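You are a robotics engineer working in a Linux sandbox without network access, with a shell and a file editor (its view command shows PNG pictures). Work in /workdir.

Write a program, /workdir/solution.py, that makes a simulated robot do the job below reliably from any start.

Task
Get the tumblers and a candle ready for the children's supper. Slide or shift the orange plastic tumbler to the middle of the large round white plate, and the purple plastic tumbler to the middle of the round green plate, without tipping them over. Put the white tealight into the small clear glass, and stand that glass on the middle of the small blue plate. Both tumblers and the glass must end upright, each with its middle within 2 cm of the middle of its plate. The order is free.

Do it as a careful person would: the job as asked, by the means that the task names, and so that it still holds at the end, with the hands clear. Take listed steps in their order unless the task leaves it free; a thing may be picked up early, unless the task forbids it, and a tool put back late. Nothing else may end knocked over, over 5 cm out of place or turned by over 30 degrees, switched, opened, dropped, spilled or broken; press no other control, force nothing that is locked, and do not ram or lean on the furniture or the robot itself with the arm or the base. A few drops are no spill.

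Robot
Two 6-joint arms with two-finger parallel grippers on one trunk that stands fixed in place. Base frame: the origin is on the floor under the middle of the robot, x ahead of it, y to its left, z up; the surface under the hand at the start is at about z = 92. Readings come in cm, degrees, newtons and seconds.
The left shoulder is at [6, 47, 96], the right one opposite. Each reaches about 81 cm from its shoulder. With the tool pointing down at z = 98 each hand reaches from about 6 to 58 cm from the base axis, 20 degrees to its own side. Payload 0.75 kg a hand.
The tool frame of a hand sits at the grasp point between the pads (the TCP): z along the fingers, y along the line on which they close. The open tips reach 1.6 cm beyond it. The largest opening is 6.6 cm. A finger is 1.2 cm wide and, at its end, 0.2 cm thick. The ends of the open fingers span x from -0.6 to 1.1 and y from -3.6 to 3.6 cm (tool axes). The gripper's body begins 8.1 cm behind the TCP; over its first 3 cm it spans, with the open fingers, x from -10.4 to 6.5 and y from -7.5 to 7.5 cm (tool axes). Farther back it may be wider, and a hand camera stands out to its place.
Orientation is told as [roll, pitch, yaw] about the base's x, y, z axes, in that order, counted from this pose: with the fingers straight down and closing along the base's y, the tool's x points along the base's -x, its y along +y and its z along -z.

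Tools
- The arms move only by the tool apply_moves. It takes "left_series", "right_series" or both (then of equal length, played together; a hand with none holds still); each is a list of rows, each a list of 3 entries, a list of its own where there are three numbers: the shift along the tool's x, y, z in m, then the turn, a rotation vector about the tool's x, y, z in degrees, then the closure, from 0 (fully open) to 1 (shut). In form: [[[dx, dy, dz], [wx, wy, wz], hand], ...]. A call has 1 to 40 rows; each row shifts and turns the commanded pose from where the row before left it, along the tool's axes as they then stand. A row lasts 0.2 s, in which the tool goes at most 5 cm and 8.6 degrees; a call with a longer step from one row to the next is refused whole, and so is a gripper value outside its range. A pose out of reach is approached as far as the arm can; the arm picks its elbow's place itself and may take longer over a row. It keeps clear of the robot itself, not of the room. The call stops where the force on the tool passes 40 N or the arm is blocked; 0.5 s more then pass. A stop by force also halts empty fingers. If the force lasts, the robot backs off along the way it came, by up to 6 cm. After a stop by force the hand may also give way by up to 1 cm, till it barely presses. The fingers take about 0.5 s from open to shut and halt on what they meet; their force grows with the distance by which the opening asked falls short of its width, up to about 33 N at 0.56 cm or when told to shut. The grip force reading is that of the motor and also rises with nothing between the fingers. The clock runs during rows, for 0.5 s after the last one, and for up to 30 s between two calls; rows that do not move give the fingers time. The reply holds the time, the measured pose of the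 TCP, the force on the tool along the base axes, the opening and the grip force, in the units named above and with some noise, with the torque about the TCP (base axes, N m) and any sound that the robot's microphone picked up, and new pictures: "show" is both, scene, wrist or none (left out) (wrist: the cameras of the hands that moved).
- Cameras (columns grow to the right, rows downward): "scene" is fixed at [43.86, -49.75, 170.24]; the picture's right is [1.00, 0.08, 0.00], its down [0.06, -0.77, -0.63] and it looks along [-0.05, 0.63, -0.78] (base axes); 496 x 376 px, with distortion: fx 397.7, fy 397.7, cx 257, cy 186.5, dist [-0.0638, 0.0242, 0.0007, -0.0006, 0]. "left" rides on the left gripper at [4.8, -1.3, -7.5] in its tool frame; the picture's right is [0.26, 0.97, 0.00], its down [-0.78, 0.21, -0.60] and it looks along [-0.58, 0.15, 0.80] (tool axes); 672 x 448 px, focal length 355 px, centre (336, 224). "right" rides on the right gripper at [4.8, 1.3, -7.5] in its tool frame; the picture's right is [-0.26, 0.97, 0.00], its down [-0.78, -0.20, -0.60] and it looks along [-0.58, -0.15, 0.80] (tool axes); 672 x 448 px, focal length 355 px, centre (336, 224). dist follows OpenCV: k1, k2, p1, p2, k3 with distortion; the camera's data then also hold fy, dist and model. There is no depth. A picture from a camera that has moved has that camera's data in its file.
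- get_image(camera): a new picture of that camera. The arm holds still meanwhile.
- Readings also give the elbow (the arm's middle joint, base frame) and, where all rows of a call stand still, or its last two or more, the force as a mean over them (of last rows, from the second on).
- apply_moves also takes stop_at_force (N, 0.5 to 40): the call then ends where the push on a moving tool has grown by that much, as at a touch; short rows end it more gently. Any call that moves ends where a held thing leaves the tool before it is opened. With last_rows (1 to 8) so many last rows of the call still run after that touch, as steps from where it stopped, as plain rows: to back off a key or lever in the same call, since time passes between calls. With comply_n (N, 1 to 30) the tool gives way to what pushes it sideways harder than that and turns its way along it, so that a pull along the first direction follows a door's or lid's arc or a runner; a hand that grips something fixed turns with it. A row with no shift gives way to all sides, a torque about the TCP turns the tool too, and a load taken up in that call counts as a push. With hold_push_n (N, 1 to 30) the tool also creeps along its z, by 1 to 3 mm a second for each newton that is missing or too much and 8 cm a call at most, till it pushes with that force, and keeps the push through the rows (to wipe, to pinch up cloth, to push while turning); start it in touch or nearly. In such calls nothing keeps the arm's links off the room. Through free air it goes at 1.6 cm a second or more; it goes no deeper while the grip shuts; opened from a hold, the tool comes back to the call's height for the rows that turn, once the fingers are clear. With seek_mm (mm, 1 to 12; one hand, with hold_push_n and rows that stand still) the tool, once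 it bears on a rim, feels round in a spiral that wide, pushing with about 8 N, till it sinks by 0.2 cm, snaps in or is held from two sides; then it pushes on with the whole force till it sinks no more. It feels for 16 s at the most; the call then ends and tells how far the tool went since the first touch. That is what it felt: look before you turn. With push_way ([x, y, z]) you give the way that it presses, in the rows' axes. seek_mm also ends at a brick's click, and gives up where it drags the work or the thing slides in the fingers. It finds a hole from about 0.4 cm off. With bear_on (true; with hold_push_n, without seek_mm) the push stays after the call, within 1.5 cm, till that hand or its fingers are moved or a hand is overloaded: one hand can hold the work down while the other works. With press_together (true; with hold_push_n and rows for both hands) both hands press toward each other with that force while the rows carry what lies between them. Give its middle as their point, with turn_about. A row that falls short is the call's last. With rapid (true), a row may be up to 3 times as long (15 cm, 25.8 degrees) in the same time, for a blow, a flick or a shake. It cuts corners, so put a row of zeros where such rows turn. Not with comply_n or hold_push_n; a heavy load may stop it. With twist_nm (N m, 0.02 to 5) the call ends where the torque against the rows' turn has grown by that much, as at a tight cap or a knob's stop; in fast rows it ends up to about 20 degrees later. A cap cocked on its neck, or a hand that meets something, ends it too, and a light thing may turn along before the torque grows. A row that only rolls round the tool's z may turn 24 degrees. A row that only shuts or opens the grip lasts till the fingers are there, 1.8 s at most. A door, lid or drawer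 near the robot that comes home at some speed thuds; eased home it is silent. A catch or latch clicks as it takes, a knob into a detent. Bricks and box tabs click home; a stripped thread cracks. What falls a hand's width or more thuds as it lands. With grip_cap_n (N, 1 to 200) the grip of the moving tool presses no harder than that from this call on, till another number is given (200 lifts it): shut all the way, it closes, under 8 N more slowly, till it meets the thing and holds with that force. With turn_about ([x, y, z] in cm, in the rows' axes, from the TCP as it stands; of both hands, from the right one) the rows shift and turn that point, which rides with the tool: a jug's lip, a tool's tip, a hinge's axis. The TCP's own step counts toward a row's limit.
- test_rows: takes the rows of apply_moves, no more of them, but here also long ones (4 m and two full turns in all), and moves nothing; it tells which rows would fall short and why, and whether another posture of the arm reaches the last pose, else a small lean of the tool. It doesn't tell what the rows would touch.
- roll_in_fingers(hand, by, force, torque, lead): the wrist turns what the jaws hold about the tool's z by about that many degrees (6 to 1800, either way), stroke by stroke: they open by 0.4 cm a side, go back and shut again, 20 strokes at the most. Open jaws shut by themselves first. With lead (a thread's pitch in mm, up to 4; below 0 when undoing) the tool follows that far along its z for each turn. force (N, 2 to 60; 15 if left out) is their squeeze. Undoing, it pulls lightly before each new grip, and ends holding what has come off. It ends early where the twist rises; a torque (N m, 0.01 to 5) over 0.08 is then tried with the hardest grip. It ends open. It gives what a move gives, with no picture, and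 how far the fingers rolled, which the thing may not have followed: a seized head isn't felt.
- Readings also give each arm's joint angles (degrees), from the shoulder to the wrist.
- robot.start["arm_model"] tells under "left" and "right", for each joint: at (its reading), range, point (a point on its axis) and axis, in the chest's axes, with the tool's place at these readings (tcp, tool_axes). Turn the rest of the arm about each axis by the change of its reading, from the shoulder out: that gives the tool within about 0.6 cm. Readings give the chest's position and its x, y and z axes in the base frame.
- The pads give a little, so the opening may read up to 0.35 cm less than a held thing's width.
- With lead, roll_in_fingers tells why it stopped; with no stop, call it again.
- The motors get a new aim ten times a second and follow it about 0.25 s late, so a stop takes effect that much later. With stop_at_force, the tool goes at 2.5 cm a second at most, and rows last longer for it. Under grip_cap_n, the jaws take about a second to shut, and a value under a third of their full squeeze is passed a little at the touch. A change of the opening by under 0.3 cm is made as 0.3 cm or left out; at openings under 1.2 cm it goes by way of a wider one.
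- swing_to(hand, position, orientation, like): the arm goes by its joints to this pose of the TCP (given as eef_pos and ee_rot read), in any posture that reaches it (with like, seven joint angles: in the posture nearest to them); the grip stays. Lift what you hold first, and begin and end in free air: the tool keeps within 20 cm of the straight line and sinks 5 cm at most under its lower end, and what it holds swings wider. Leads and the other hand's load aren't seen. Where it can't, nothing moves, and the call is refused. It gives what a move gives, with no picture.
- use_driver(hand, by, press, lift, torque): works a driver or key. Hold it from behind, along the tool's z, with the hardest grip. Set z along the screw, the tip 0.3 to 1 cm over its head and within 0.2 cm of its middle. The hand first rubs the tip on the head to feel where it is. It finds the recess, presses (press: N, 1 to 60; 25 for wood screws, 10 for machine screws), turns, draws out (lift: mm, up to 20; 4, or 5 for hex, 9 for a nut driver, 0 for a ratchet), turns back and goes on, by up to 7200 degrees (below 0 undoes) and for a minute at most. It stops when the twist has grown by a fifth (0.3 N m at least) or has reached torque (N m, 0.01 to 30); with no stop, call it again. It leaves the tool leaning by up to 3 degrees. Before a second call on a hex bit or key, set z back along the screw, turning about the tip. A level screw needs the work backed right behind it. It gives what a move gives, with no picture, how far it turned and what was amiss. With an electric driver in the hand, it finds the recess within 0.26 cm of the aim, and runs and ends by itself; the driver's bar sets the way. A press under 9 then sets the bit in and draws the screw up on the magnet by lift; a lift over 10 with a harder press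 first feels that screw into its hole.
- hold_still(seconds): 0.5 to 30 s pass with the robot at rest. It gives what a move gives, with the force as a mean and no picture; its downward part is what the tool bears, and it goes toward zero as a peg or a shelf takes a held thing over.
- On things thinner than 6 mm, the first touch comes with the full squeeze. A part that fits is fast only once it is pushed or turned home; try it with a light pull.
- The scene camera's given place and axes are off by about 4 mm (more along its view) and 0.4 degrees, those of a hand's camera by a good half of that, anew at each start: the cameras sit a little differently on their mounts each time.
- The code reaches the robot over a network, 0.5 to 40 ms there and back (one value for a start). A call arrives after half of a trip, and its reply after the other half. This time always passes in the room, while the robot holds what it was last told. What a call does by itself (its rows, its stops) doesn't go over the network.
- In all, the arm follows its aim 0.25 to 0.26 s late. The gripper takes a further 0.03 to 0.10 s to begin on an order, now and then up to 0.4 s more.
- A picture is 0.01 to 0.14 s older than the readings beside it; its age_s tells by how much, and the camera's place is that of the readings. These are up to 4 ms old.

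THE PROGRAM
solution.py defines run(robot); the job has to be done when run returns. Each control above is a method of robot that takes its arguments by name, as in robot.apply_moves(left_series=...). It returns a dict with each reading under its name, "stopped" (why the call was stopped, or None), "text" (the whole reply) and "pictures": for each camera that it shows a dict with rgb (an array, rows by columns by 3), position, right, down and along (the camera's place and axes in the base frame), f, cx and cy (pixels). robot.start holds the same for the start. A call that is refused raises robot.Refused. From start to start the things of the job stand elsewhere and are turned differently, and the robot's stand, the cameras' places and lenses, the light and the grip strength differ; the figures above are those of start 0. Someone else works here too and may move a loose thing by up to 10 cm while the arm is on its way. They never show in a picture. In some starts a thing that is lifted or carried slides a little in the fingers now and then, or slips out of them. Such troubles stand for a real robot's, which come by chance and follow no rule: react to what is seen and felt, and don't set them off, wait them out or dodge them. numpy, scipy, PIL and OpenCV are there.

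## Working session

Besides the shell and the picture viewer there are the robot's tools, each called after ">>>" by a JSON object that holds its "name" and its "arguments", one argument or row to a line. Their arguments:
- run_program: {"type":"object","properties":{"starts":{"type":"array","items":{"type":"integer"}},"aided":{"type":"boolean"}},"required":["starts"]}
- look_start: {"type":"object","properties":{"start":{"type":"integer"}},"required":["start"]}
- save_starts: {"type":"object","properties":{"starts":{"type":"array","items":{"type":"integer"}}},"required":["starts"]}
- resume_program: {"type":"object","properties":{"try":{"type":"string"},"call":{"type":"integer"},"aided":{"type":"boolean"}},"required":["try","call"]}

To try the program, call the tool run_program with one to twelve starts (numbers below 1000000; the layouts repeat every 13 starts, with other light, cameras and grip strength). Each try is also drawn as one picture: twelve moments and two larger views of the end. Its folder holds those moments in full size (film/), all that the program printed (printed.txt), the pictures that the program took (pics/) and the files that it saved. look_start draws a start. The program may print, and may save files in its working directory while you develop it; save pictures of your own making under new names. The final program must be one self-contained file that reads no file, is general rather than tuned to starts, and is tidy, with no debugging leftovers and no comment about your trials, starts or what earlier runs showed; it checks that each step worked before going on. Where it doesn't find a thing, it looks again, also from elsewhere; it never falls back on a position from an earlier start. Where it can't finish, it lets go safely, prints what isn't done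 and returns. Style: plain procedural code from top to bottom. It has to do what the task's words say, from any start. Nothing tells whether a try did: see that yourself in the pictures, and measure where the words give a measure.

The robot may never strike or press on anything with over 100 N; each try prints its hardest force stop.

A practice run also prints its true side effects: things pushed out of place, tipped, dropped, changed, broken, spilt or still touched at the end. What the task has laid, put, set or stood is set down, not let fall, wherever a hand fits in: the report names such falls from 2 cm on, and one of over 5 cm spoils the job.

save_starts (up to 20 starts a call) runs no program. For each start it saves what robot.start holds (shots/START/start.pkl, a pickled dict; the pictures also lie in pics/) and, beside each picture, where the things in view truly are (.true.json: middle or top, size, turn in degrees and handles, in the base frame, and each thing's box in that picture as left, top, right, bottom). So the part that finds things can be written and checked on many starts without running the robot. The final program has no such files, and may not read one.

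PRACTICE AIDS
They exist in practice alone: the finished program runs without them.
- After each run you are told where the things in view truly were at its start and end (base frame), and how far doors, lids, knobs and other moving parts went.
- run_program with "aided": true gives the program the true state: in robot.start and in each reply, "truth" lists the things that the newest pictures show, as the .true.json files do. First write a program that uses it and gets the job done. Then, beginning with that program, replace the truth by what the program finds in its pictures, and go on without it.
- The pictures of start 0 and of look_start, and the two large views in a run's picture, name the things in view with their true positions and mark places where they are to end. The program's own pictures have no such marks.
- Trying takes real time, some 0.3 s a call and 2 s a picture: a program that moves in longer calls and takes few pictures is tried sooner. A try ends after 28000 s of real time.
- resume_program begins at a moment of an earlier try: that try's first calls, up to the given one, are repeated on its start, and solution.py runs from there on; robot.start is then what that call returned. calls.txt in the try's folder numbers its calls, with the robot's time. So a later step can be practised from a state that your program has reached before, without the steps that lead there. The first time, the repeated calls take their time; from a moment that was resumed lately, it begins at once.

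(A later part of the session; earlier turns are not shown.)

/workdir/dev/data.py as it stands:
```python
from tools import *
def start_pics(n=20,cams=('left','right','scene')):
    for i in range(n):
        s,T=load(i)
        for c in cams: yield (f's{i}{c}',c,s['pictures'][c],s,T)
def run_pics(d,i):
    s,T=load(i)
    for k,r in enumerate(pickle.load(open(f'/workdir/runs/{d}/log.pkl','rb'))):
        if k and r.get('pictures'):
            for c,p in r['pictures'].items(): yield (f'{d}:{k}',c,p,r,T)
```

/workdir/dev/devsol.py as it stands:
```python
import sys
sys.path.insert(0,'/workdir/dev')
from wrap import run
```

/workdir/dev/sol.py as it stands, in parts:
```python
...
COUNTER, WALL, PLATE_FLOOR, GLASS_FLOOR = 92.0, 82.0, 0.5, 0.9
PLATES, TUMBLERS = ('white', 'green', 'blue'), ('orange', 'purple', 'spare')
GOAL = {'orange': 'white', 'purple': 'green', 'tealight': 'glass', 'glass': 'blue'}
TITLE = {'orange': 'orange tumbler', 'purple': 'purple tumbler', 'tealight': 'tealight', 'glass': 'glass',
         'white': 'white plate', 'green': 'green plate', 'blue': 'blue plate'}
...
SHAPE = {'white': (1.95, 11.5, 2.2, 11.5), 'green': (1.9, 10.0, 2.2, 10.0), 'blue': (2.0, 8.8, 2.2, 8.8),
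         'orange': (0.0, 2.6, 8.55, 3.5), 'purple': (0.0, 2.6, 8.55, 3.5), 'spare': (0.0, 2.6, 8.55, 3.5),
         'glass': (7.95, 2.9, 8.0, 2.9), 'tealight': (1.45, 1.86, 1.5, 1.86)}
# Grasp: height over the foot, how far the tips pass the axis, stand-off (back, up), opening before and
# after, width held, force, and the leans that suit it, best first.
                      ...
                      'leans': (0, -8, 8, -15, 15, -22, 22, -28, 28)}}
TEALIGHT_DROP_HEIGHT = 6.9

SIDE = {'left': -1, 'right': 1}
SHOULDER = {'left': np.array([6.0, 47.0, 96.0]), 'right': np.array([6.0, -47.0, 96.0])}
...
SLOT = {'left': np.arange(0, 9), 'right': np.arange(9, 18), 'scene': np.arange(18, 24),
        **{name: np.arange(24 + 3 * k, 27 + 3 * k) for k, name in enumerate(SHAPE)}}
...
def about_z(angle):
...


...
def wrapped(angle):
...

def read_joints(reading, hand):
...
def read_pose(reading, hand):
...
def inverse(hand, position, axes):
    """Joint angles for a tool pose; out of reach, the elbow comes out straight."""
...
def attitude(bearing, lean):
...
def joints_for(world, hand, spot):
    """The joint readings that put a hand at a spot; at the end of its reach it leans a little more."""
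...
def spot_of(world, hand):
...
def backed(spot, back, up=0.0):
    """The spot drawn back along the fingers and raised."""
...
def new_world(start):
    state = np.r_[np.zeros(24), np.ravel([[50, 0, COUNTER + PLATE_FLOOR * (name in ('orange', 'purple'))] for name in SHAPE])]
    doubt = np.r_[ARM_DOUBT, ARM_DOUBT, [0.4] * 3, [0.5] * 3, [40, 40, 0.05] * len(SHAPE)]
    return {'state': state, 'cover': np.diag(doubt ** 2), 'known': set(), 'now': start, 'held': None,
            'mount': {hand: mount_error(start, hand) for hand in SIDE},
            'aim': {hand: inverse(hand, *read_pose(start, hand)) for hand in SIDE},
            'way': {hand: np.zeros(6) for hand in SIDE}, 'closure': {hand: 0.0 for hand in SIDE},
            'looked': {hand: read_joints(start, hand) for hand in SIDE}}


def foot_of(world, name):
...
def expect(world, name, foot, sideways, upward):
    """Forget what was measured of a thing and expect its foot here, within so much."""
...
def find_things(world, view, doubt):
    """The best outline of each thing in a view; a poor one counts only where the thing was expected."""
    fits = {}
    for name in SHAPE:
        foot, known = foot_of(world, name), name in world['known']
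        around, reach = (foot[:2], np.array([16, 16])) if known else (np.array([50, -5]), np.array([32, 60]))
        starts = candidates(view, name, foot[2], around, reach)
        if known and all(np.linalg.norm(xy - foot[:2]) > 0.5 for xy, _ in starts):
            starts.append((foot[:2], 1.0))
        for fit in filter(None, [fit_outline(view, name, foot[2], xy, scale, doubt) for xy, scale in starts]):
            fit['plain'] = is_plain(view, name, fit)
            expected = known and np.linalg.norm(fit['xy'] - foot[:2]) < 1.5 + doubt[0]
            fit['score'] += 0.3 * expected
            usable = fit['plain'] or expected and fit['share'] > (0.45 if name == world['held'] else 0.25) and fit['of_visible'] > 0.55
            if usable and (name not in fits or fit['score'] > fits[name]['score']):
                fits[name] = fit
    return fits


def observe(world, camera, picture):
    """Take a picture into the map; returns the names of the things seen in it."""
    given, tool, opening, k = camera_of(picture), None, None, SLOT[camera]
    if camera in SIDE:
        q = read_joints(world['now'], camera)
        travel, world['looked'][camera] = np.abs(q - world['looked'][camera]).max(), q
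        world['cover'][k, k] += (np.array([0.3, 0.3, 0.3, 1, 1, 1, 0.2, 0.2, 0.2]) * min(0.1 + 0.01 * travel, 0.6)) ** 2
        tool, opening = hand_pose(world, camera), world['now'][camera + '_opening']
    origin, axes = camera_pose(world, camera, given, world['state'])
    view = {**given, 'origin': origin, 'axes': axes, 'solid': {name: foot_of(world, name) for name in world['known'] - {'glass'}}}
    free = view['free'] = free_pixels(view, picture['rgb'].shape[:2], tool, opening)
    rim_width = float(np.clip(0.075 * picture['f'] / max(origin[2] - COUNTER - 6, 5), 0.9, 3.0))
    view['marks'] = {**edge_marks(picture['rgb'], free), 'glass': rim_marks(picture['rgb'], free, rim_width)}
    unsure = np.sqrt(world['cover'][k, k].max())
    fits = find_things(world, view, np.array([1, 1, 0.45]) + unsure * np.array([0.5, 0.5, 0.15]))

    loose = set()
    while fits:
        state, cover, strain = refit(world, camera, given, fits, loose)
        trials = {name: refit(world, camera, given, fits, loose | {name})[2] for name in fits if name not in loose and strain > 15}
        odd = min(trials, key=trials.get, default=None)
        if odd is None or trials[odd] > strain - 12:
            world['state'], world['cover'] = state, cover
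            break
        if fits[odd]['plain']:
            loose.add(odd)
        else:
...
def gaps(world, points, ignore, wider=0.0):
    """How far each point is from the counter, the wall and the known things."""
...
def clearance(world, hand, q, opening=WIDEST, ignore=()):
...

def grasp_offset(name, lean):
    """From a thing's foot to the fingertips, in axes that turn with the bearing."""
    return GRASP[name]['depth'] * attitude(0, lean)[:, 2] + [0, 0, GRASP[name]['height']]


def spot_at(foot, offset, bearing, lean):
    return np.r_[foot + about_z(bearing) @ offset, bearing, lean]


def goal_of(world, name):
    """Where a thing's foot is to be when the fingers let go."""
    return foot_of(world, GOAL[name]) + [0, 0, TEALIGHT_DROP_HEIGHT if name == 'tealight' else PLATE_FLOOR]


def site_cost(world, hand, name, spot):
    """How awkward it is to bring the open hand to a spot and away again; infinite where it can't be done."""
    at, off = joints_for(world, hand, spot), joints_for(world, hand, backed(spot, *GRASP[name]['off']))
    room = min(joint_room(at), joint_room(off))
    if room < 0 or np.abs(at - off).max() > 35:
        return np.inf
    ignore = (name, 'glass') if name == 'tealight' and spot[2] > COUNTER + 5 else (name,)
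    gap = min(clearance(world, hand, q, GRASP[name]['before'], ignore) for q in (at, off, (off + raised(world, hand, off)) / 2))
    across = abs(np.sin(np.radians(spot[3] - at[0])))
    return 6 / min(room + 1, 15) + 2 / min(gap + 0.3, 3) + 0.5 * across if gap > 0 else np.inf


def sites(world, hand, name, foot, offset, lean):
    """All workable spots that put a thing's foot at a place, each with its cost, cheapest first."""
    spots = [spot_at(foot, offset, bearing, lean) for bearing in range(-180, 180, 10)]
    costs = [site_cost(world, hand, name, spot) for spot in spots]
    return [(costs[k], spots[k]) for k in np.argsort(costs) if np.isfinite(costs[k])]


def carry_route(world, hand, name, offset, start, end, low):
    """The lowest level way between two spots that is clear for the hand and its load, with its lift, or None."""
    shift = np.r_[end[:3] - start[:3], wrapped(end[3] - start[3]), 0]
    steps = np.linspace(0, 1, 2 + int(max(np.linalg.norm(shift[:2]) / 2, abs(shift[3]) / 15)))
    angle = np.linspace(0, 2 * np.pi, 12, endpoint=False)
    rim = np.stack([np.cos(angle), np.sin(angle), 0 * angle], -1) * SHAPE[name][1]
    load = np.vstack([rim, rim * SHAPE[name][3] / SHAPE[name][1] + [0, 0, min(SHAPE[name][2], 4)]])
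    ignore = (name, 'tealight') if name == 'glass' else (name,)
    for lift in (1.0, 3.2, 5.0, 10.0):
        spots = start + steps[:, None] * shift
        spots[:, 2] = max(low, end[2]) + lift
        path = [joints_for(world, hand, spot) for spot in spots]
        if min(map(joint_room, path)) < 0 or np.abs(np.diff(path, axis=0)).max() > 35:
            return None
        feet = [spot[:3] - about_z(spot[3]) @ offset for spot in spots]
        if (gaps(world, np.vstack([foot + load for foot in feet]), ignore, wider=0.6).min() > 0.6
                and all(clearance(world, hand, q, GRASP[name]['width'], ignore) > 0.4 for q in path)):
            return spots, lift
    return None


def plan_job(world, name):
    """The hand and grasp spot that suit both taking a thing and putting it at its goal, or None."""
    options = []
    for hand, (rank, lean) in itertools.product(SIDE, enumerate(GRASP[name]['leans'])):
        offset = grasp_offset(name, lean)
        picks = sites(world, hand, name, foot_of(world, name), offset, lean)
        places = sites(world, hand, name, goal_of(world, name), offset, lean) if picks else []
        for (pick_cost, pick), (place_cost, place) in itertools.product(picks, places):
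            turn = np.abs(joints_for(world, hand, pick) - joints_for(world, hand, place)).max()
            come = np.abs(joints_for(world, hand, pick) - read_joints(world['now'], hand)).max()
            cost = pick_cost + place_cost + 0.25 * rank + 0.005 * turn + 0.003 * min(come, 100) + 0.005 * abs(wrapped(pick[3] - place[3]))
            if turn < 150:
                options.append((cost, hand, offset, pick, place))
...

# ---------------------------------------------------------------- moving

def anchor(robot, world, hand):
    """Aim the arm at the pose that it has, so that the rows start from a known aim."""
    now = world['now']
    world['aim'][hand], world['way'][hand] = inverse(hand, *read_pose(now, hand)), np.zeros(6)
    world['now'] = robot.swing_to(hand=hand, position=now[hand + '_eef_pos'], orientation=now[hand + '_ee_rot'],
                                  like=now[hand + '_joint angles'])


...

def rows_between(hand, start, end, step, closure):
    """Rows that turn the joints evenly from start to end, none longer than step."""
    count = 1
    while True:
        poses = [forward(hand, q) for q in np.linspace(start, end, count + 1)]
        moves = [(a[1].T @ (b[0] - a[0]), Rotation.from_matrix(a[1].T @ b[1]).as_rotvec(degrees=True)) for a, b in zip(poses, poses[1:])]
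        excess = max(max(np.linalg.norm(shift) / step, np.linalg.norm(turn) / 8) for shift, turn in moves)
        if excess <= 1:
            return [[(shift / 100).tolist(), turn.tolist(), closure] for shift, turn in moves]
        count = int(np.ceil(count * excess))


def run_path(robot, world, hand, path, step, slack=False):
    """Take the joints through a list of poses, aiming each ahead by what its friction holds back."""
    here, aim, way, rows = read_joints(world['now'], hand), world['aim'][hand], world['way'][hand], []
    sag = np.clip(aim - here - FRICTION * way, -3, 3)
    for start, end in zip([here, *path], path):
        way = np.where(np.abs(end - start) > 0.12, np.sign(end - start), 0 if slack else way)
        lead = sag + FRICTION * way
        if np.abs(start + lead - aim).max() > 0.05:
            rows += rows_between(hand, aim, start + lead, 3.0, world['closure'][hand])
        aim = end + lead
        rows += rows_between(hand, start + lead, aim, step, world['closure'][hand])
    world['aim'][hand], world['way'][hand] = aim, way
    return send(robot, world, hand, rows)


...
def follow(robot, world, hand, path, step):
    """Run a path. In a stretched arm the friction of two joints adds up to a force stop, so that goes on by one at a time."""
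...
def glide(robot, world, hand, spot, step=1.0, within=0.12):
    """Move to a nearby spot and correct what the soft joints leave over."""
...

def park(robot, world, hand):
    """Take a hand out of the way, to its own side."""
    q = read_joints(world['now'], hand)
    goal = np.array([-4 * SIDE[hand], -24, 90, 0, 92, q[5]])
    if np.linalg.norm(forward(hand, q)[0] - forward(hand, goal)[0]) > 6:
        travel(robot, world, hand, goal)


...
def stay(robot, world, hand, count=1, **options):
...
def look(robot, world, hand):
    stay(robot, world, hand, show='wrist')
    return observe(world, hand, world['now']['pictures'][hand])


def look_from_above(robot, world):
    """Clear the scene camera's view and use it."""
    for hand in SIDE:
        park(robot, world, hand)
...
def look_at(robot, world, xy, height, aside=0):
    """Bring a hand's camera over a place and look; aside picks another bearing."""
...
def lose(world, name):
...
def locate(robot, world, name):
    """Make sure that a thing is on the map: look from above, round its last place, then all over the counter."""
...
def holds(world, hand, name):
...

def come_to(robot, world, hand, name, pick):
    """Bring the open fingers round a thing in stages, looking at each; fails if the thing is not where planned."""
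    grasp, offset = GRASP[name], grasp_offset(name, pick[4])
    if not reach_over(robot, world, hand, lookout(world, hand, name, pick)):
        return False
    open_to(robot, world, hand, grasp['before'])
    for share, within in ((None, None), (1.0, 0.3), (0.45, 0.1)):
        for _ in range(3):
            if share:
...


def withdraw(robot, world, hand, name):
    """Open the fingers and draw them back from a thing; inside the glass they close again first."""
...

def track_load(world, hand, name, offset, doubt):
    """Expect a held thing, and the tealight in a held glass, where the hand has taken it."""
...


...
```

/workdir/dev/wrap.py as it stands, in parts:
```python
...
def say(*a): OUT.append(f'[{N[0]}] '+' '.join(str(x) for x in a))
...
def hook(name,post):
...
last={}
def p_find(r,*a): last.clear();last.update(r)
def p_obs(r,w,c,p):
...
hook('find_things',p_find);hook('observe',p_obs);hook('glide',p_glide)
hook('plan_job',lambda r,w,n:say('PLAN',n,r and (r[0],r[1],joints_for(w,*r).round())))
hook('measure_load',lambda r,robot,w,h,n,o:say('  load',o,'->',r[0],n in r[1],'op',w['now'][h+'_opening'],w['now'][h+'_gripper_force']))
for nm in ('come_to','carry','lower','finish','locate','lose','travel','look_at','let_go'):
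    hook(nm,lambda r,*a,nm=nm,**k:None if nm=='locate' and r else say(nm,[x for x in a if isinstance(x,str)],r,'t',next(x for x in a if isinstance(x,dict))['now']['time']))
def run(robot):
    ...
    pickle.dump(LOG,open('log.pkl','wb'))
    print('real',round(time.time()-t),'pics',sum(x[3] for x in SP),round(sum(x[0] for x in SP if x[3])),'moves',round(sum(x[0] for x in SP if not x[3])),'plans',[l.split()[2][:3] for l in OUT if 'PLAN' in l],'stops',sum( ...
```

```bash
cd /workdir/dev; cat > ed1.py <<'E'
import re
s=open('sol.py').read()
def sub(a,b,new):
    "replace from marker a up to (not including) marker b"
    global s
    i=s.index(a);j=s.index(b,i) if b else len(s)
    s=s[:i]+new+s[j:]
def rep(a,b):
    global s
    assert s.count(a)==1,(s.count(a),a)
    s=s.replace(a,b)
sub("# Grasp: height over","TEALIGHT_DROP_HEIGHT =",'''# Grasp: how far the tips pass the axis, stand-off (back, up), opening before and after, width held, force, how far
# the thing has slid down for each cm that the opening grows, and its grips (height over the foot, lean), best first.
TUMBLER_GRASP = {'depth': 1.2, 'off': (6.5, 0), 'before': 6.6, 'after': 6.6, 'width': 5.9, 'force': 10, 'slide': 4.8,
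                 'grips': [(3.2, 40), (3.2, 45), (3.2, 35), (5.0, 50)]}
GRASP = {'orange': TUMBLER_GRASP, 'purple': TUMBLER_GRASP,
         'glass': {'depth': 1.0, 'off': (6.5, 0), 'before': 6.6, 'after': 6.6, 'width': 5.5, 'force': 15, 'slide': 9.3,
                   'grips': [(3.4, 40), (3.4, 45), (3.4, 35), (4.0, 47), (4.5, 50), (5.3, 52), (6.1, 54), (6.1, 57), (6.1, 60), (6.1, 45)]},
         'tealight': {'depth': 0, 'off': (0, 3.6), 'before': 5.4, 'after': 4.2, 'width': 3.7, 'force': 12, 'slide': 0,
                      'grips': [(0.9, lean) for lean in (0, -8, 8, -15, 15, -22, 22, -28, 28)]}}
''')
rep("'now': start, 'held': None,","'now': start, 'held': None, 'failed': [],")
sub("def grasp_offset","def spot_at",'''def grasp_offset(name, height, lean):
    """From a thing's foot to the fingertips, in axes that turn with the bearing."""
    return GRASP[name]['depth'] * attitude(0, lean)[:, 2] + [0, 0, height]


''')
sub("def goal_of","def site_cost",'''def foot_at(spot, offset):
    return spot[:3] - about_z(spot[3]) @ offset


def goal_of(world, name):
    """Where a thing's foot is to be when the fingers let go."""
    return foot_of(world, GOAL[name]) + [0, 0, TEALIGHT_DROP_HEIGHT if name == 'tealight' else PLATE_FLOOR]


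def apart(a, b):
    return np.linalg.norm(a[:2] - b[:2])


''')
sub("def sites(","# ---------------------------------------------------------------- moving",'''def sites(world, hand, name, foot, offset, lean):
    """All workable spots that put a thing's foot at a place, each with its cost."""
    spots = [spot_at(foot, offset, bearing, lean) for bearing in range(-180, 180, 10)]
    costs = [site_cost(world, hand, name, spot) for spot in spots]
    return [(cost, spot) for cost, spot in zip(costs, spots) if np.isfinite(cost)]


def places(world, hand, name, goal, offset, lean, leeway):
    """The sites at a goal and, where the arm hardly reaches it, those that leave the glass up to leeway short of it."""
    found, nearer = [], np.r_[(SHOULDER[hand] - goal)[:2], 0] / apart(SHOULDER[hand], goal)
    for short in (0, 0.7, 1.5, 2.3) if name == 'glass' else (0,):
        if short <= max(leeway, 0) and all(cost > 1.6 for cost, _ in found):
            found += [(cost + 1.3 * short, spot) for cost, spot in sites(world, hand, name, goal + short * nearer, offset, lean)]
    return found


def load_points(name):
    """Points round the lower part of a thing, from its foot."""
    angle = np.linspace(0, 2 * np.pi, 12, endpoint=False)
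    rim = np.stack([np.cos(angle), np.sin(angle), 0 * angle], -1)
    return np.vstack([rim * SHAPE[name][1], rim * SHAPE[name][3] + [0, 0, min(SHAPE[name][2], 4)]])


def carry_route(world, hand, name, offset, start, end):
    """The spots of the lowest level way between two spots that is clear for the hand and its load, or None."""
    shift = np.r_[end[:3] - start[:3], wrapped(end[3] - start[3]), 0]
    spots = start + np.outer(np.linspace(0, 1, 2 + int(max(apart(start, end) / 2, abs(shift[3]) / 15))), shift)
    ignore = (name, 'tealight') if name == 'glass' else (name,)
    for lift in (1.0, 3.0, 3.6, 5.0, 10.0):
        spots[:, 2] = end[2] + lift
        if gaps(world, np.vstack([foot_at(spot, offset) + load_points(name) for spot in spots]), ignore, wider=0.6).min() < 0.9:
            continue
        path = [joints_for(world, hand, spot) for spot in spots]
        if min(map(joint_room, path)) < 0 or np.abs(np.diff(path, axis=0)).max() > 35:
            return None
        if all(clearance(world, hand, q, GRASP[name]['width'], ignore) > 0.4 for q in path):
            return spots
    return None


def plan_move(world, name, goal):
    """The hand, offset and grasp spot that suit both taking a thing and putting it at a goal, or None."""
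    foot, best, least = foot_of(world, name), None, np.inf
    for (rank, (height, lean)), hand in itertools.product(enumerate(GRASP[name]['grips']), SIDE):
        offset, options = grasp_offset(name, height, lean), []
        ends = places(world, hand, name, goal, offset, lean, apart(foot, goal) - 0.6)
        for (pick_cost, pick), (end_cost, end) in itertools.product(sites(world, hand, name, foot, offset, lean) if ends else [], ends):
            q = joints_for(world, hand, pick)
            turn, come = (np.abs(q - other).max() for other in (joints_for(world, hand, end), read_joints(world['now'], hand)))
            failures = sum(tried == (name, hand) and abs(wrapped(bearing - pick[3])) < 15 for tried, bearing in world['failed'])
            if turn < 150:
                options.append((pick_cost + end_cost + 0.2 * rank + failures + 0.003 * min(come, 100)
                                + 0.005 * (turn + abs(wrapped(pick[3] - end[3]))), pick, end))
        for cost, pick, end in sorted(options, key=lambda option: option[0])[:20]:
            route = carry_route(world, hand, name, offset, pick, end) if cost < least else None
            if route is not None:
                # A thing that slides down should land before its rim leaves the fingers.
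                cost += 2.5 * max(height + route[0, 2] - end[2] + 1 - SHAPE[name][2], 0)
                if cost < least:
                    best, least = (hand, offset, pick), cost
    return best


def free_places(world, name):
    """Places on the bare counter to which a thing could be moved, the handiest for both arms first."""
    grid = [np.array([x, y, COUNTER]) for x in range(31, 50, 2) for y in range(-30, 31, 2)]
    free = [place for place in grid if apart(place, foot_of(world, name)) > 4
            and all(apart(place, foot_of(world, other)) > SHAPE[other][3] + SHAPE[name][3] + (0.7 if other in PLATES else 3.5)
                    for other in world['known'] - {name})]
    return sorted(free, key=lambda place: apart(place, np.array([31, foot_of(world, 'blue')[1]])))


''')
sub("def anchor","def rows_between",'''def command(robot, world, hand, control, **arguments):
    """Call a control that moves a hand; returns whether it ran to its end."""
    try:
        world['now'] = control(**arguments)
    except robot.Refused:
        world['now'] = {**robot.hold_still(seconds=0.5), 'stopped': 'refused'}
    if world['now']['stopped']:
        world['aim'][hand], world['way'][hand] = read_joints(world['now'], hand), np.zeros(6)
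    return not world['now']['stopped']


def anchor(robot, world, hand):
    """Aim the arm at the pose that it has, so that the rows start from a known aim."""
    now = world['now']
    world['aim'][hand], world['way'][hand] = inverse(hand, *read_pose(now, hand)), np.zeros(6)
    command(robot, world, hand, lambda **pose: robot.swing_to(hand=hand, **pose),
            position=now[hand + '_eef_pos'], orientation=now[hand + '_ee_rot'], like=now[hand + '_joint angles'])


def send(robot, world, hand, rows, **options):
    return all(command(robot, world, hand, robot.apply_moves, **{hand + '_series': rows[first:first + 40]}, **options)
               for first in range(0, len(rows), 40))


''')
rep("FRICTION * way, -3, 3)","FRICTION * way, -5, 5)")
rep('''    stay(robot, world, hand, show='wrist')
    return observe(world, hand, world['now']['pictures'][hand])
''','''    stay(robot, world, hand, show='wrist')
    return observe(world, hand, world['now']['pictures'][hand]) if hand in world['now'].get('pictures', {}) else set()


def look_at_scene(robot, world):
    return observe(world, 'scene', robot.get_image(camera='scene')['pictures']['scene'])
''')
rep('''        park(robot, world, hand)
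    return observe(world, 'scene', robot.get_image(camera='scene')['pictures']['scene'])''','''        park(robot, world, hand)
    return look_at_scene(robot, world)''')
rep("def come_to(robot, world, hand, name, pick):","def come_to(robot, world, hand, name, offset, pick):")
rep("    grasp, offset = GRASP[name], grasp_offset(name, pick[4])\n","    grasp = GRASP[name]\n")
sub("def track_load",None,'''def take(robot, world, hand, name):
    """Shut the fingers on a thing; returns what is known of the load."""
    world['closure'][hand] = 1.0
    stay(robot, world, hand, 4, grip_cap_n=GRASP[name]['force'])
    spot = spot_of(world, hand)
    world['held'] = name
    return {'hand': hand, 'name': name, 'lean': spot[4], 'offset': about_z(-spot[3]) @ (spot[:3] - foot_of(world, name)),
            'opening': world['now'][hand + '_opening'], 'filled': name == 'glass' and is_done(world, 'tealight')}


def track_load(world, load):
    """Expect a held thing, and the tealight in a held glass, where the hand has taken it."""
    foot = foot_at(spot_of(world, load['hand']), load['offset'])
    expect(world, load['name'], foot, 0.7, 0.7)
    if load['filled']:
        expect(world, 'tealight', foot + [0, 0, GLASS_FLOOR], 1.5, 1.5)


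def measure_load(robot, world, load):
    """Look at how the held thing sits in the fingers and at what is under it."""
    hand, name = load['hand'], load['name']
    track_load(world, load)
    seen = look(robot, world, hand)
    if name in seen:
        spot = spot_of(world, hand)
        load['offset'] = about_z(-spot[3]) @ (spot[:3] - foot_of(world, name))
    if GOAL[name] not in seen:
        look_at_scene(robot, world)


def has_slid(world, load):
    """Whether a wider part of the held thing has come between the fingers; if so, its offset is brought up to date."""
    opening = world['now'][load['hand'] + '_opening']
    grown = opening - load['opening']
    if grown > 0.05:
        load['offset'] = load['offset'] + [0, 0, grown * GRASP[load['name']]['slide']]
    if not 0 < grown <= 0.05:
        load['opening'] = opening
    return grown > 0.05


def rest_level(world, name):
    """The height of what is under a thing that stands free."""
    foot = foot_of(world, name)
    if name == 'tealight' and apart(foot, foot_of(world, 'glass')) < 2.5:
        return foot_of(world, 'glass')[2] + GLASS_FLOOR
    return COUNTER + PLATE_FLOOR * any(apart(foot, foot_of(world, plate)) < SHAPE[plate][3] for plate in PLATES)


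def over_flat(world, name):
    """Whether a thing is clear of the plates' sloping rims."""
    return not any(0.62 * SHAPE[plate][3] - SHAPE[name][1] < apart(foot_of(world, name), foot_of(world, plate))
                   < SHAPE[plate][3] + SHAPE[name][3] for plate in PLATES)


def straight_down(world, load):
    """The spot under the hand at which its load meets the nearest thing."""
    hand, name = load['hand'], load['name']
    spot, ignore = np.r_[spot_of(world, hand)[:4], load['lean']], (name, 'tealight')
    for _ in range(6):
        spot[2] -= max(min(gaps(world, foot_at(spot, load['offset']) + load_points(name), ignore).min(),
                           clearance(world, hand, joints_for(world, hand, spot), GRASP[name]['width'], ignore)), 0)
    return spot


def go_along(robot, world, load, route):
    """Carry the load along a route in short legs, feeling after each that it still sits as it did."""
    hand = load['hand']

    def sits():
        return holds(world, hand, load['name']) and not has_slid(world, load)

    path = [joints_for(world, hand, spot) for spot in route[1:]]
    return (glide(robot, world, hand, route[0], 1.2, 0.25) and sits()
            and all(follow(robot, world, hand, path[k:k + 3], 1.5) and sits() for k in range(0, len(path), 3)))


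def carry(robot, world, load, detour):
    """Carry the load to its goal or a detour, and look there; returns the spot at which to let go, or None."""
    hand, name, lean, looked = load['hand'], load['name'], load['lean'], False
    for _ in range(6):
        here, route = np.r_[spot_of(world, hand)[:4], lean], None
        ends = places(world, hand, name, goal_of(world, name) if detour is None else detour, load['offset'], lean, np.inf)
        for _, end in sorted(ends, key=lambda site: site[0] + 0.03 * abs(wrapped(site[1][3] - here[3]))):
            if looked and apart(end, here) < 1.6 and abs(wrapped(end[3] - here[3])) < 15:
                return end
            route = carry_route(world, hand, name, load['offset'], here, end)
            if route is not None:
                break
        if route is None:
            return None
        grip = load['offset'][2]
        looked = go_along(robot, world, load, route)
        if not holds(world, hand, name):
            return None
        track_load(world, load)
        if looked:
            measure_load(robot, world, load)
        elif load['offset'][2] > max(grip, 4.8) and over_flat(world, name):
            return straight_down(world, load)
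    return None


def lower(robot, world, load, spot):
    """Line the load up over a spot and lower it there."""
    hand, name = load['hand'], load['name']
    up, within, press = (1.8, 0.12, 0.0) if name == 'tealight' else (0.7, 0.25, 0.2)
    for _ in range(3):
        if not holds(world, hand, name):
            return
        if (glide(robot, world, hand, backed(spot, 0, up), 0.8, within) and holds(world, hand, name)
                and glide(robot, world, hand, backed(spot, 0, -press), 0.3, 0.3)):
            return


def let_go(robot, world, load):
    """Release the load, draw back, and look where it stands."""
    hand, name = load['hand'], load['name']
    track_load(world, load)
    world['held'] = None
    for each in (name, 'tealight') if load['filled'] else (name,):
        expect(world, each, np.r_[foot_of(world, each)[:2], rest_level(world, each)], 1.0, 0.1)
    withdraw(robot, world, hand, name)
    if name not in look(robot, world, hand):
        lose(world, name)


def move_thing(robot, world, name, detour=None):
    """One attempt to take a thing and put it at its goal or at a detour; returns whether there was a way to try."""
    plan = plan_move(world, name, goal_of(world, name) if detour is None else detour)
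    if plan is None:
        return False
    hand, offset, pick = plan
    spot = None
    if come_to(robot, world, hand, name, offset, pick):
        home, load = foot_of(world, name), take(robot, world, hand, name)
        if holds(world, hand, name):
            spot = carry(robot, world, load, detour)
        if holds(world, hand, name):
            down = carry(robot, world, load, home) if spot is None else spot
            lower(robot, world, load, straight_down(world, load) if down is None else down)
        let_go(robot, world, load)
    elif spot_of(world, hand)[2] < COUNTER + 10:
        glide(robot, world, hand, backed(spot_of(world, hand), *GRASP[name]['off']), 1.0, 0.5)
    if spot is None:
        world['failed'].append(((name, hand), pick[3]))
    return True


def is_done(world, name, within=1.7):
    """Whether a thing was seen on the middle of its plate, or the tealight inside the glass."""
    return ({name, GOAL[name]} <= world['known']
            and apart(foot_of(world, name), foot_of(world, GOAL[name])) < (2.5 if name == 'tealight' else within))


def make_way(robot, world, name):
    """Move a thing to a handier place."""
    return any(move_thing(robot, world, name, place) for place in free_places(world, name)[:12:2])


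def finish(robot, world, name):
    """Work on one thing until it is seen at its goal."""
    for attempt in range(8):
        if not (locate(robot, world, name) and locate(robot, world, GOAL[name])) or is_done(world, name, 1.1 if attempt < 3 else 1.5):
            return
        if not move_thing(robot, world, name):
            hindering = ('glass', name)[::(-1) ** attempt] if name == 'tealight' else (name,)
            if is_done(world, name) or not any(make_way(robot, world, each) for each in hindering):
                return


def review(robot, world):
    """With the hands clear, look at everything again; returns the things that are not in their places."""
    seen = look_from_above(robot, world)
    for name in world['known'] & {'orange', 'purple', 'glass', *PLATES}:
        if name not in seen:
            seen |= look_at(robot, world, foot_of(world, name)[:2], 28)
        if name not in seen:
            lose(world, name)
            locate(robot, world, name)
    for hand in SIDE:
        park(robot, world, hand)
    return [name for name in GOAL if not is_done(world, name)]


def run(robot):
    world = new_world(robot.start)
    for camera in ('scene', 'left', 'right'):
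        observe(world, camera, robot.start['pictures'][camera])
    for hand in SIDE:
        anchor(robot, world, hand)
    for name in TITLE:
        locate(robot, world, name)
    undone = list(GOAL)
    for _ in range(3):
        for name in undone:
            finish(robot, world, name)
        undone = review(robot, world)
        if not undone:
            return
    for name in undone:
        print(f'Not done: the {TITLE[name]} was not seen in its place.')
''')
open('sol.py','w').write(s)
E
python ed1.py && cat > t8.py <<'E'
from data import *
import sol,time,sys
from sol import *
np.set_printoptions(suppress=True,precision=1,linewidth=220)
from multiprocessing import Pool
def job(a):
    i,sh=a;out=[]
    s,T=load(i);w=new_world(s)
    for n in SHAPE: w['state'][SLOT[n][:2]]=T[n][:2];w['known'].add(n)
    w["state"][6:8]=-sh*np.array([.8,-.6]);w["state"][15:17]=-sh*np.array([.8,.6])
    for n in GOAL:
      for k in range(3):
        t=time.time();g=goal_of(w,n);p=plan_move(w,n,g)
        if p is None: out.append(f'{i} {sh} {n} NONE');break
        h,off,pick=p;pl=places(w,h,n,g,off,pick[4],np.inf);route=None
        for c,place in sorted(pl,key=lambda s:s[0]+.03*abs(wrapped(s[1][3]-pick[3]))):
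            route=carry_route(w,h,n,off,pick,place)
            if route is not None: break
        f=foot_at(place,off)
        if n in sys.argv[1:]: out.append(' '.join(map(str,(i,sh,n[:3],h[0],f'{time.time()-t:.1f}s','h',round(off[2]+GRASP[n]['depth']*np.cos(np.radians(pick[4])),1),pick[3:],place[3],'cost',round(site_cost(w,h,n,pick),1),round(c,1),'lift',round(route[0,2]-place[2],1),'short',round(apart(f,g),1),joints_for(w,h,pick).round(),joints_for(w,h,place).round()))))
        w['state'][SLOT[n][:2]]=f[:2]
        if n=='glass': w['state'][SLOT[n][2]]=f[2];w['state'][SLOT['tealight'][:2]]=f[:2]
        if apart(f,g)<1.1: break
    return out
with Pool(4) as P:
    for o in P.imap(job,[(i,0) for i in range(13)]+[(2,1),(2,1.7),(2,-1),(10,1.5),(0,1.5),(3,1.5)]): print('\n'.join(o))
E
nproc; OMP_NUM_THREADS=1 python t8.py glass
```

```text
2
0 0 gla l 8.8s h 4.0 [-60.  47.] -50.0 cost 1.6 2.2 lift 3.0 short 0.0 [ -52.   36.   76.  -16.   23. -160.] [ -33.   69.   15.  -17.   49. -157.]
1 0 gla r 7.4s h 3.4 [30. 40.] 10.0 cost 1.7 1.4 lift 3.0 short 0.0 [  55.   -7.  128.  -38.   27. -126.] [  23.   46.   55.  -13.   41. -159.]
2 0 gla r 8.3s h 4.0 [60. 47.] 40.0 cost 1.9 4.5 lift 3.0 short 1.5 [ 50.  43.  63.  16.  28. 159.] [ 32.  69.  15.   8.  48. 169.]
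2 0 gla r 5.8s h 6.1 [20. 54.] 20.0 cost 1.4 2.2 lift 1.0 short 0.0 [  37.   65.   22.  -21.   42. -154.] [  38.   69.   16.  -23.   41. -153.]
3 0 gla r 7.5s h 3.4 [20. 45.] 20.0 cost 1.8 1.5 lift 3.0 short 0.0 [  49.   24.   94.  -46.   29. -116.] [  37.   66.   21.  -16.   51. -157.]
4 0 gla l 7.3s h 3.4 [-70.  40.] -50.0 cost 1.7 1.4 lift 3.0 short 0.0 [ -53.   12.  108.  -27.   24. -142.] [ -28.   61.   27.  -17.   55. -152.]
5 0 gla l 8.2s h 3.4 [-30.  40.] -10.0 cost 1.7 1.4 lift 3.0 short 0.0 [-45.  21.  95.  23.  26. 147.] [-33.  57.  35.  19.  52. 150.]
6 0 gla l 5.9s h 3.4 [-50.  40.] -30.0 cost 1.7 1.5 lift 3.0 short 0.0 [-70.  24.  91.  27.  29. 141.] [-43.  52.  43.  12.  45. 162.]
7 0 gla r 9.7s h 3.4 [20. 40.] 20.0 cost 1.7 1.6 lift 3.0 short 0.0 [  37.   10.  110.  -28.   23. -141.] [  30.   33.   77.  -12.   31. -162.]
8 0 gla r 10.4s h 3.4 [20. 40.] 20.0 cost 1.7 1.5 lift 3.0 short 0.0 [  40.    3.  119.  -33.   24. -134.] [  29.   28.   84.  -13.   29. -162.]
9 0 gla r 9.4s h 3.4 [20. 40.] 20.0 cost 1.7 1.4 lift 3.0 short 0.0 [  42.    4.  118.  -35.   25. -131.] [  32.   34.   75.  -14.   32. -159.]
10 0 gla r 11.0s h 4.0 [20. 47.] 20.0 cost 1.7 3.1 lift 3.0 short 0.7 [  50.   16.  105.  -55.   26. -107.] [  37.   69.   15.  -17.   50. -157.]
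11 0 gla r 6.5s h 3.4 [30. 40.] 20.0 cost 1.7 1.4 lift 3.0 short 0.0 [  44.   13.  107.  -24.   23. -147.] [  32.   43.   61.  -13.   38. -161.]
12 0 gla r 11.2s h 3.4 [60. 40.] 60.0 cost 1.7 1.6 lift 3.6 short 0.0 [ 44.   3. 119.  28.  22. 141.] [ 19.  61.  28.  29.  62. 132.]
2 1 gla r 7.6s h 4.0 [60. 47.] 40.0 cost 1.9 5.6 lift 3.0 short 2.3 [ 50.  45.  59.  15.  30. 159.] [ 32.  69.  15.   8.  47. 169.]
2 1 gla r 6.1s h 6.1 [50. 57.] 40.0 cost 1.7 2.6 lift 1.0 short 0.0 [ 29.  65.  25.  29.  39. 145.] [ 32.  70.  16.  12.  36. 166.]
2 1.7 gla r 7.7s h 4.5 [60. 50.] 40.0 cost 2.1 5.6 lift 3.0 short 2.3 [ 49.  46.  60.  19.  26. 156.] [ 32.  69.  15.   9.  44. 168.]
2 1.7 gla r 4.6s h 6.1 [40. 57.] 40.0 cost 1.9 3.6 lift 1.0 short 0.7 [ 32.  64.  25.  12.  34. 165.] [ 32.  70.  16.  12.  36. 166.]
2 -1 gla r 8.9s h 4.0 [40. 47.] 20.0 cost 1.6 3.3 lift 3.0 short 0.7 [  56.   42.   65.  -25.   29. -146.] [  37.   70.   14.  -17.   50. -157.]
10 1.5 gla r 6.3s h 4.0 [20. 47.] 20.0 cost 1.7 5.0 lift 3.0 short 2.3 [  49.   19.  102.  -53.   26. -109.] [  37.   69.   16.  -17.   49. -157.]
10 1.5 gla r 2.8s h 6.1 [50. 54.] 40.0 cost 1.3 2.1 lift 1.0 short 0.0 [ 29.  64.  24.  25.  43. 148.] [ 32.  70.  15.  11.  40. 167.]
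0 1.5 gla l 6.8s h 4.0 [-60.  47.] -50.0 cost 1.6 4.1 lift 3.0 short 1.5 [ -51.   38.   71.  -16.   24. -160.] [ -33.   69.   15.  -17.   49. -157.]
0 1.5 gla l 1.9s h 6.1 [-20.  54.] -30.0 cost 1.4 2.0 lift 1.0 short 0.0 [-41.  65.  22.  25.  44. 148.] [-38.  69.  15.  10.  43. 168.]
3 1.5 gla r 5.4s h 4.0 [20. 47.] 20.0 cost 1.7 2.3 lift 3.0 short 0.0 [  49.   26.   91.  -48.   28. -115.] [  38.   70.   14.  -17.   50. -157.]
```

```bash
cd /workdir/dev; cat > ed.py <<'E'
s=open('/workdir/dev/sol.py').read()
def sub(a,b,new):
    global s
    i=s.index(a);j=s.index(b,i) if b else len(s)
    s=s[:i]+new+s[j:]
def rep(a,b):
    global s
    assert s.count(a)==1,(s.count(a),a)
    s=s.replace(a,b)
def save(): open('/workdir/dev/sol.py','w').write(s)
E
cat > ed2.py <<'E'
from ed import *
rep("for lift in (1.0, 3.0, 3.6, 5.0, 10.0):","for lift in (1.0, 1.6, 3.0, 3.6, 5.0, 10.0):")
rep('''    """The best outline of each thing in a view; a poor one counts only where the thing was expected."""''',
'''    """The best outline of each thing in a view; a poor one is usable only where the thing was expected."""''')
sub("            usable = fit['plain']","def observe",'''            fit['usable'] = fit['plain'] or expected and fit['share'] > (0.45 if name == world['held'] else 0.25) and fit['of_visible'] > 0.55
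            fits[name] = max(fits.get(name, fit), fit, key=lambda each: (each['usable'], each['score']))
    return fits


''')
rep('''
    loose = set()
''','''    for name in [name for name, fit in fits.items() if not fit['usable']]:
        hunch = fits.pop(name)
        if name not in world['known'] and hunch['score'] > 1.2:
            world['state'][SLOT[name][:2]] = hunch['xy']

    loose = set()
''')
save()
s=open('wrap.py').read()
s=s.replace("def p_find(r,*a): last.clear();last.update(r)","def p_find(r,*a): last.clear();last.update({k:v for k,v in r.items() if v['usable']})")
s=s.replace("hook('plan_job',lambda r,w,n:say('PLAN',n,r and (r[0],r[1],joints_for(w,*r).round())))","hook('plan_move',lambda r,w,n,g:say('PLAN',n,g,r and (*r,joints_for(w,r[0],r[2]).round())))")
s=s.replace("""hook('measure_load',lambda r,robot,w,h,n,o:say('  load',o,'->',r[0],n in r[1],'op',w['now'][h+'_opening'],w['now'][h+'_gripper_force']))""",
"""hook('measure_load',lambda r,robot,w,l:say('  load',l))
hook('take',lambda r,*a:say('  take',r))
hook('has_slid',lambda r,w,l:r and say('SLID',l))
hook('go_along',lambda r,robot,w,l,route:say('  go_along',r,route[0],route[-1],len(route)))""")
s=s.replace("'look_at','let_go')","'look_at','let_go','review','make_way')")
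s=s.replace("'stops',sum('STOPPED' in l for l in OUT))","'stops',sum('STOPPED' in l for l in OUT),'slid',sum('SLID' in l for l in OUT),'lose',sum('] lose' in l for l in OUT),'look_at',sum('] look_at' in l for l in OUT))")
open('wrap.py','w').write(s)
E
python ed2.py; cat t7.py; OMP_NUM_THREADS=1 python t8.py orange purple tealight | cut -c1-120 | head -42
```

```text
from data import *
import sol,time,sys
from sol import *
np.set_printoptions(suppress=True,precision=2,linewidth=220)
orig=sol.find_things;last={}
def ft(*a):
    f=orig(*a);last.clear();last.update(f);return f
sol.find_things=ft
def rep(w,T,tag,seen,t):
    print(tag,f'{t:.1f}s',' '.join(f"{n[:2]}{'*' if n in seen else '!' if n in last else ''}:{np.linalg.norm(foot_of(w,n)[:2]-T[n][:2]):.1f}"+(f"({last[n]['share']:.2f},{last[n]['of_visible']:.2f})" if n in last else '') for n in SHAPE if n in w['known']))
if __name__=='__main__':
  for i in range(int(sys.argv[1]),int(sys.argv[2])):
    s,T=load(i);w=new_world(s)
    for c in('scene','left','right'):
        t=time.time();seen=observe(w,c,s['pictures'][c]);rep(w,T,f'{i}{c[0]}',seen,time.time()-t)
    print('   ',w['state'][:18],set(SHAPE)-w['known'])
0 0 ora l 1.7s h 3.2 [-20.  40.] -20.0 cost 1.8 1.6 lift 1.0 short 0.0 [-38.  12. 108.  29.  25. 139.] [-31.   7. 113.  
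0 0 pur r 1.8s h 3.2 [50. 40.] 50.0 cost 1.5 1.5 lift 1.0 short 0.0 [ 38.  20.  97.  18.  25. 154.] [ 34.  17. 101.  25.
0 0 tea l 3.8s h 0.9 [130. -22.] 130.0 cost 3.1 1.6 lift 3.0 short 0.0 [-46.  30.  78.  -2.  50.   5.] [-54.  50.  31.  
1 0 ora r 2.4s h 3.2 [40. 40.] 40.0 cost 1.5 1.5 lift 1.0 short 0.0 [  56.   35.   74.  -19.   33. -152.] [  59.   43.  
1 0 pur r 1.6s h 3.2 [30. 40.] 30.0 cost 1.7 1.6 lift 1.0 short 0.0 [  9.  -2. 123.  34.  25. 132.] [  1.  -2. 123.  40.
1 0 tea r 5.7s h 0.9 [-130.    0.] -130.0 cost 2.5 1.1 lift 3.0 short 0.0 [46. 39. 60.  0. 80. -4.] [46. 10. 89.  0. 81.
2 0 ora l 1.6s h 3.2 [-30.  40.] -30.0 cost 1.7 1.7 lift 1.0 short 0.0 [-43.  14. 105.  22.  23. 149.] [-37.   9. 111.  
2 0 pur r 1.9s h 3.2 [50. 40.] 50.0 cost 1.5 1.6 lift 1.0 short 0.0 [ 33.  12. 107.  27.  24. 142.] [ 28.  10. 111.  34.
2 0 tea l 5.4s h 0.9 [120. -15.] 130.0 cost 2.9 1.5 lift 3.0 short 0.0 [-68.  45.  53.   2.  68.  -8.] [-47.  50.  30.  
3 0 ora l 2.3s h 3.2 [-30.  40.] -30.0 cost 1.7 1.5 lift 1.0 short 0.0 [-51.  23.  93.  28.  29. 138.] [-46.  17. 101.  
3 0 pur r 1.5s h 3.2 [40. 40.] 40.0 cost 1.6 1.5 lift 1.0 short 0.0 [ 26.   5. 116.  25.  22. 146.] [ 19.   3. 118.  33.
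3 0 tea r 5.3s h 0.9 [-130.   -8.] -130.0 cost 2.7 1.1 lift 3.0 short 0.0 [55. 21. 89. -1. 62.  6.] [41. 41. 45.  1. 86.
4 0 ora l 1.2s h 3.2 [-20.  40.] -20.0 cost 1.8 1.7 lift 1.0 short 0.0 [-35.   5. 115.  27.  22. 143.] [-27.   1. 120.  
4 0 pur r 1.7s h 3.2 [60. 40.] 60.0 cost 1.5 1.6 lift 1.0 short 0.0 [ 40.  22.  94.  27.  28. 141.] [ 37.  19.  99.  32.
4 0 tea l 4.9s h 0.9 [120.   0.] 120.0 cost 2.6 1.1 lift 3.0 short 0.0 [-45.  32.  72.   0.  76.  15.] [-58.  31.  60.  
5 0 ora l 1.2s h 3.2 [-10.  40.] -10.0 cost 1.9 1.5 lift 1.0 short 0.0 [-36.   4. 116.  38.  27. 125.] [-28.   0. 121.  
5 0 pur r 1.5s h 3.2 [60. 40.] 60.0 cost 1.5 1.5 lift 1.0 short 0.0 [ 43.  25.  90.  23.  28. 146.] [ 40.  21.  95.  28.
5 0 tea l 4.7s h 0.9 [120.   0.] 120.0 cost 2.5 1.2 lift 3.0 short 0.0 [-61.  31.  74.   0.  75.  -1.] [-41.  45.  37.  
6 0 ora l 1.3s h 3.2 [-20.  40.] -20.0 cost 1.8 1.6 lift 1.0 short 0.0 [-41.   9. 111.  32.  25. 134.] [-34.   5. 116.  
6 0 pur r 1.3s h 3.2 [50. 40.] 50.0 cost 1.5 1.5 lift 1.0 short 0.0 [ 40.  17. 101.  17.  23. 157.] [ 35.  14. 105.  24.
6 0 tea l 4.3s h 0.9 [120.  -8.] 120.0 cost 2.7 1.1 lift 3.0 short 0.0 [-60.  27.  80.   0.  65.  -0.] [-65.  41.  45.  
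7 0 ora r 1.5s h 3.2 [40. 40.] 40.0 cost 1.5 1.5 lift 1.0 short 0.0 [  55.   33.   77.  -18.   32. -153.] [  58.   40.  
7 0 pur r 1.3s h 3.2 [30. 40.] 30.0 cost 1.7 1.6 lift 1.0 short 0.0 [  6.  -2. 123.  37.  26. 127.] [ -2.  -2. 123.  42.
7 0 tea r 5.1s h 0.9 [-130.    0.] -130.0 cost 2.5 1.2 lift 3.0 short 0.0 [54. 22. 87.  0. 71.  4.] [ 32.  29.  63.   0.
8 0 ora r 1.7s h 3.2 [70. 40.] 70.0 cost 1.6 1.5 lift 1.0 short 0.0 [ 49.  29.  84.  26.  32. 141.] [ 52.  35.  74.  20.
8 0 pur r 1.3s h 3.2 [130.  40.] 130.0 cost 1.7 1.7 lift 1.0 short 0.0 [-3. 27. 87. 28. 95. 42.] [-7. 28. 86. 26. 97. 39
8 0 tea r 4.6s h 0.9 [-130.    0.] -130.0 cost 2.5 1.2 lift 3.0 short 0.0 [ 49.  10. 103.   0.  67.  -1.] [ 34.  20.  76
9 0 ora r 1.6s h 3.2 [40. 40.] 40.0 cost 1.5 1.5 lift 1.0 short 0.0 [  56.   35.   75.  -19.   33. -152.] [  59.   42.  
9 0 pur r 1.1s h 3.2 [30. 40.] 30.0 cost 1.7 1.6 lift 1.0 short 0.0 [  8.  -2. 123.  35.  25. 131.] [  0.  -2. 123.  41.
9 0 tea r 4.0s h 0.9 [-140.    0.] -140.0 cost 2.6 1.1 lift 3.0 short 0.0 [47. 27. 80.  0. 73.  7.] [35. 21. 75.  0. 84.
10 0 ora r 1.5s h 3.2 [70. 40.] 70.0 cost 1.5 1.6 lift 1.0 short 0.0 [ 53.  49.  50.  16.  43. 156.] [ 56.  60.  31.  11
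10 0 pur r 1.1s h 3.2 [40. 40.] 40.0 cost 1.6 1.6 lift 1.0 short 0.0 [ 21.   4. 117.  31.  24. 137.] [ 15.   2. 119.  38
10 0 tea r 4.6s h 0.9 [-130.    0.] -130.0 cost 2.5 1.1 lift 3.0 short 0.0 [53. 33. 70.  0. 76.  3.] [41. 37. 51.  0. 92
11 0 ora r 1.4s h 3.2 [40. 40.] 40.0 cost 1.6 1.5 lift 1.0 short 0.0 [  53.   44.   59.  -13.   38. -160.] [  55.   53. 
11 0 pur r 1.3s h 3.2 [30. 40.] 30.0 cost 1.6 1.6 lift 1.0 short 0.0 [ 11.   8. 113.  30.  24. 137.] [  5.   7. 114.  37
11 0 tea r 3.6s h 0.9 [-180.    0.] -180.0 cost 2.9 1.4 lift 3.0 short 0.0 [48. 28. 79.  0. 73. 48.] [40. 32. 59.  0. 89
12 0 ora r 1.9s h 3.2 [40. 40.] 40.0 cost 1.6 1.5 lift 1.0 short 0.0 [  58.   40.   67.  -19.   37. -150.] [  61.   48. 
12 0 pur r 1.2s h 3.2 [40. 40.] 40.0 cost 1.7 1.7 lift 1.0 short 0.0 [ 10.   1. 120.  41.  29. 119.] [  3.  -0. 121.  45
12 0 tea r 2.8s h 0.9 [-130.    0.] -130.0 cost 2.5 1.1 lift 3.0 short 0.0 [54. 37. 65.  0. 79.  4.] [49. 21. 75.  0. 84
2 1 ora l 1.8s h 3.2 [-30.  40.] -30.0 cost 1.7 1.7 lift 1.0 short 0.0 [-43.  16. 103.  21.  24. 150.] [-37.  11. 109.  
2 1 pur r 1.7s h 3.2 [50. 40.] 50.0 cost 1.5 1.6 lift 1.0 short 0.0 [ 33.  14. 105.  27.  25. 142.] [ 28.  11. 108.  33.
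2 1 tea l 3.3s h 0.9 [120. -15.] 120.0 cost 2.9 1.8 lift 3.0 short 0.0 [-67.  47.  49.   2.  69.  -8.] [-46.  55.  21.  
```

```bash
cd /workdir; cp dev/devsol.py solution.py; cd dev; OMP_NUM_THREADS=1 python t7.py 0 3 | cut -c1-200
```

```text
0s 0.9s wh*:1.3(1.00,1.00) gr*:0.9(0.89,0.89) bl*:1.0(1.00,1.00) or*:1.4(0.94,0.94) pu*:0.9(0.94,0.94) sp*:1.5(0.83,0.83) gl*:1.2(0.86,0.86) te*:1.4(0.97,0.97)
0l 0.8s wh*:0.8(0.86,1.00) gr!:0.6(0.06,1.00) bl*:0.6(0.50,1.00) or*:0.8(0.89,0.89) pu:0.5 sp*:0.8(0.83,0.83) gl!:0.8(0.11,0.80) te!:0.9(0.39,0.41)
0r 1.1s wh!:0.6(0.08,1.00) gr*:0.4(0.72,0.87) bl*:0.5(0.78,1.00) or:0.6 pu*:0.4(0.97,0.97) sp:0.6 gl*:0.6(0.72,1.00) te!:0.7(0.36,1.00)
    [ 0.34 -0.16 -0.04 -2.47  1.63 -3.57  0.43  1.24  0.16  0.21 -0.19 -0.12  2.29 -2.52 -0.53 -0.92 -0.    0.06] set()
1s 0.7s wh*:1.3(0.89,0.89) gr*:1.8(0.97,0.97) bl*:1.6(1.00,1.00) or*:1.5(0.97,0.97) pu*:1.9(0.83,0.83) sp*:1.5(0.83,0.83) te*:1.7(0.97,0.97)
1l 0.2s wh:1.3 gr:1.8 bl:1.6 or:1.5 pu:1.9 sp:1.5 te:1.7
1r 0.5s wh:0.9 gr*:1.4(0.78,0.88) bl*:1.3(0.61,1.00) or:1.1 pu*:1.3(1.00,1.00) sp:1.2 te*:1.3(0.47,1.00)
    [ 0.    0.    0.    0.    0.    0.    0.    0.    0.   -0.16 -0.05 -0.02  0.08  0.72  0.59  0.12 -1.    0.13] {'glass'}
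2s 0.6s wh*:1.1(0.89,0.89) gr*:1.5(0.78,0.78) bl*:1.4(1.00,1.00) or*:1.3(0.97,0.97) pu*:1.8(0.97,0.97) sp*:1.3(0.83,0.83) te*:1.5(0.86,0.86)
2l 0.6s wh*:0.8(0.81,1.00) gr!:1.0(0.06,1.00) bl*:1.0(0.67,1.00) or*:0.9(0.92,0.92) pu:1.2 sp*:1.0(0.83,0.83) gl*:1.1(1.00,1.00) te*:1.0(0.69,1.00)
2r 0.4s wh!:0.6(0.11,1.00) gr*:0.8(0.75,0.96) bl*:0.8(1.00,1.00) or!:0.7(0.14,1.00) pu*:0.9(1.00,1.00) sp:0.7 gl!:0.9(0.14,0.14) te*:0.8(0.58,1.00)
    [ 0.12 -0.   -0.01 -1.89 -0.12  1.9   0.7   0.2   0.18 -0.2   0.05  0.04 -1.54  1.95  1.55  0.72 -0.1   0.26] set()
```

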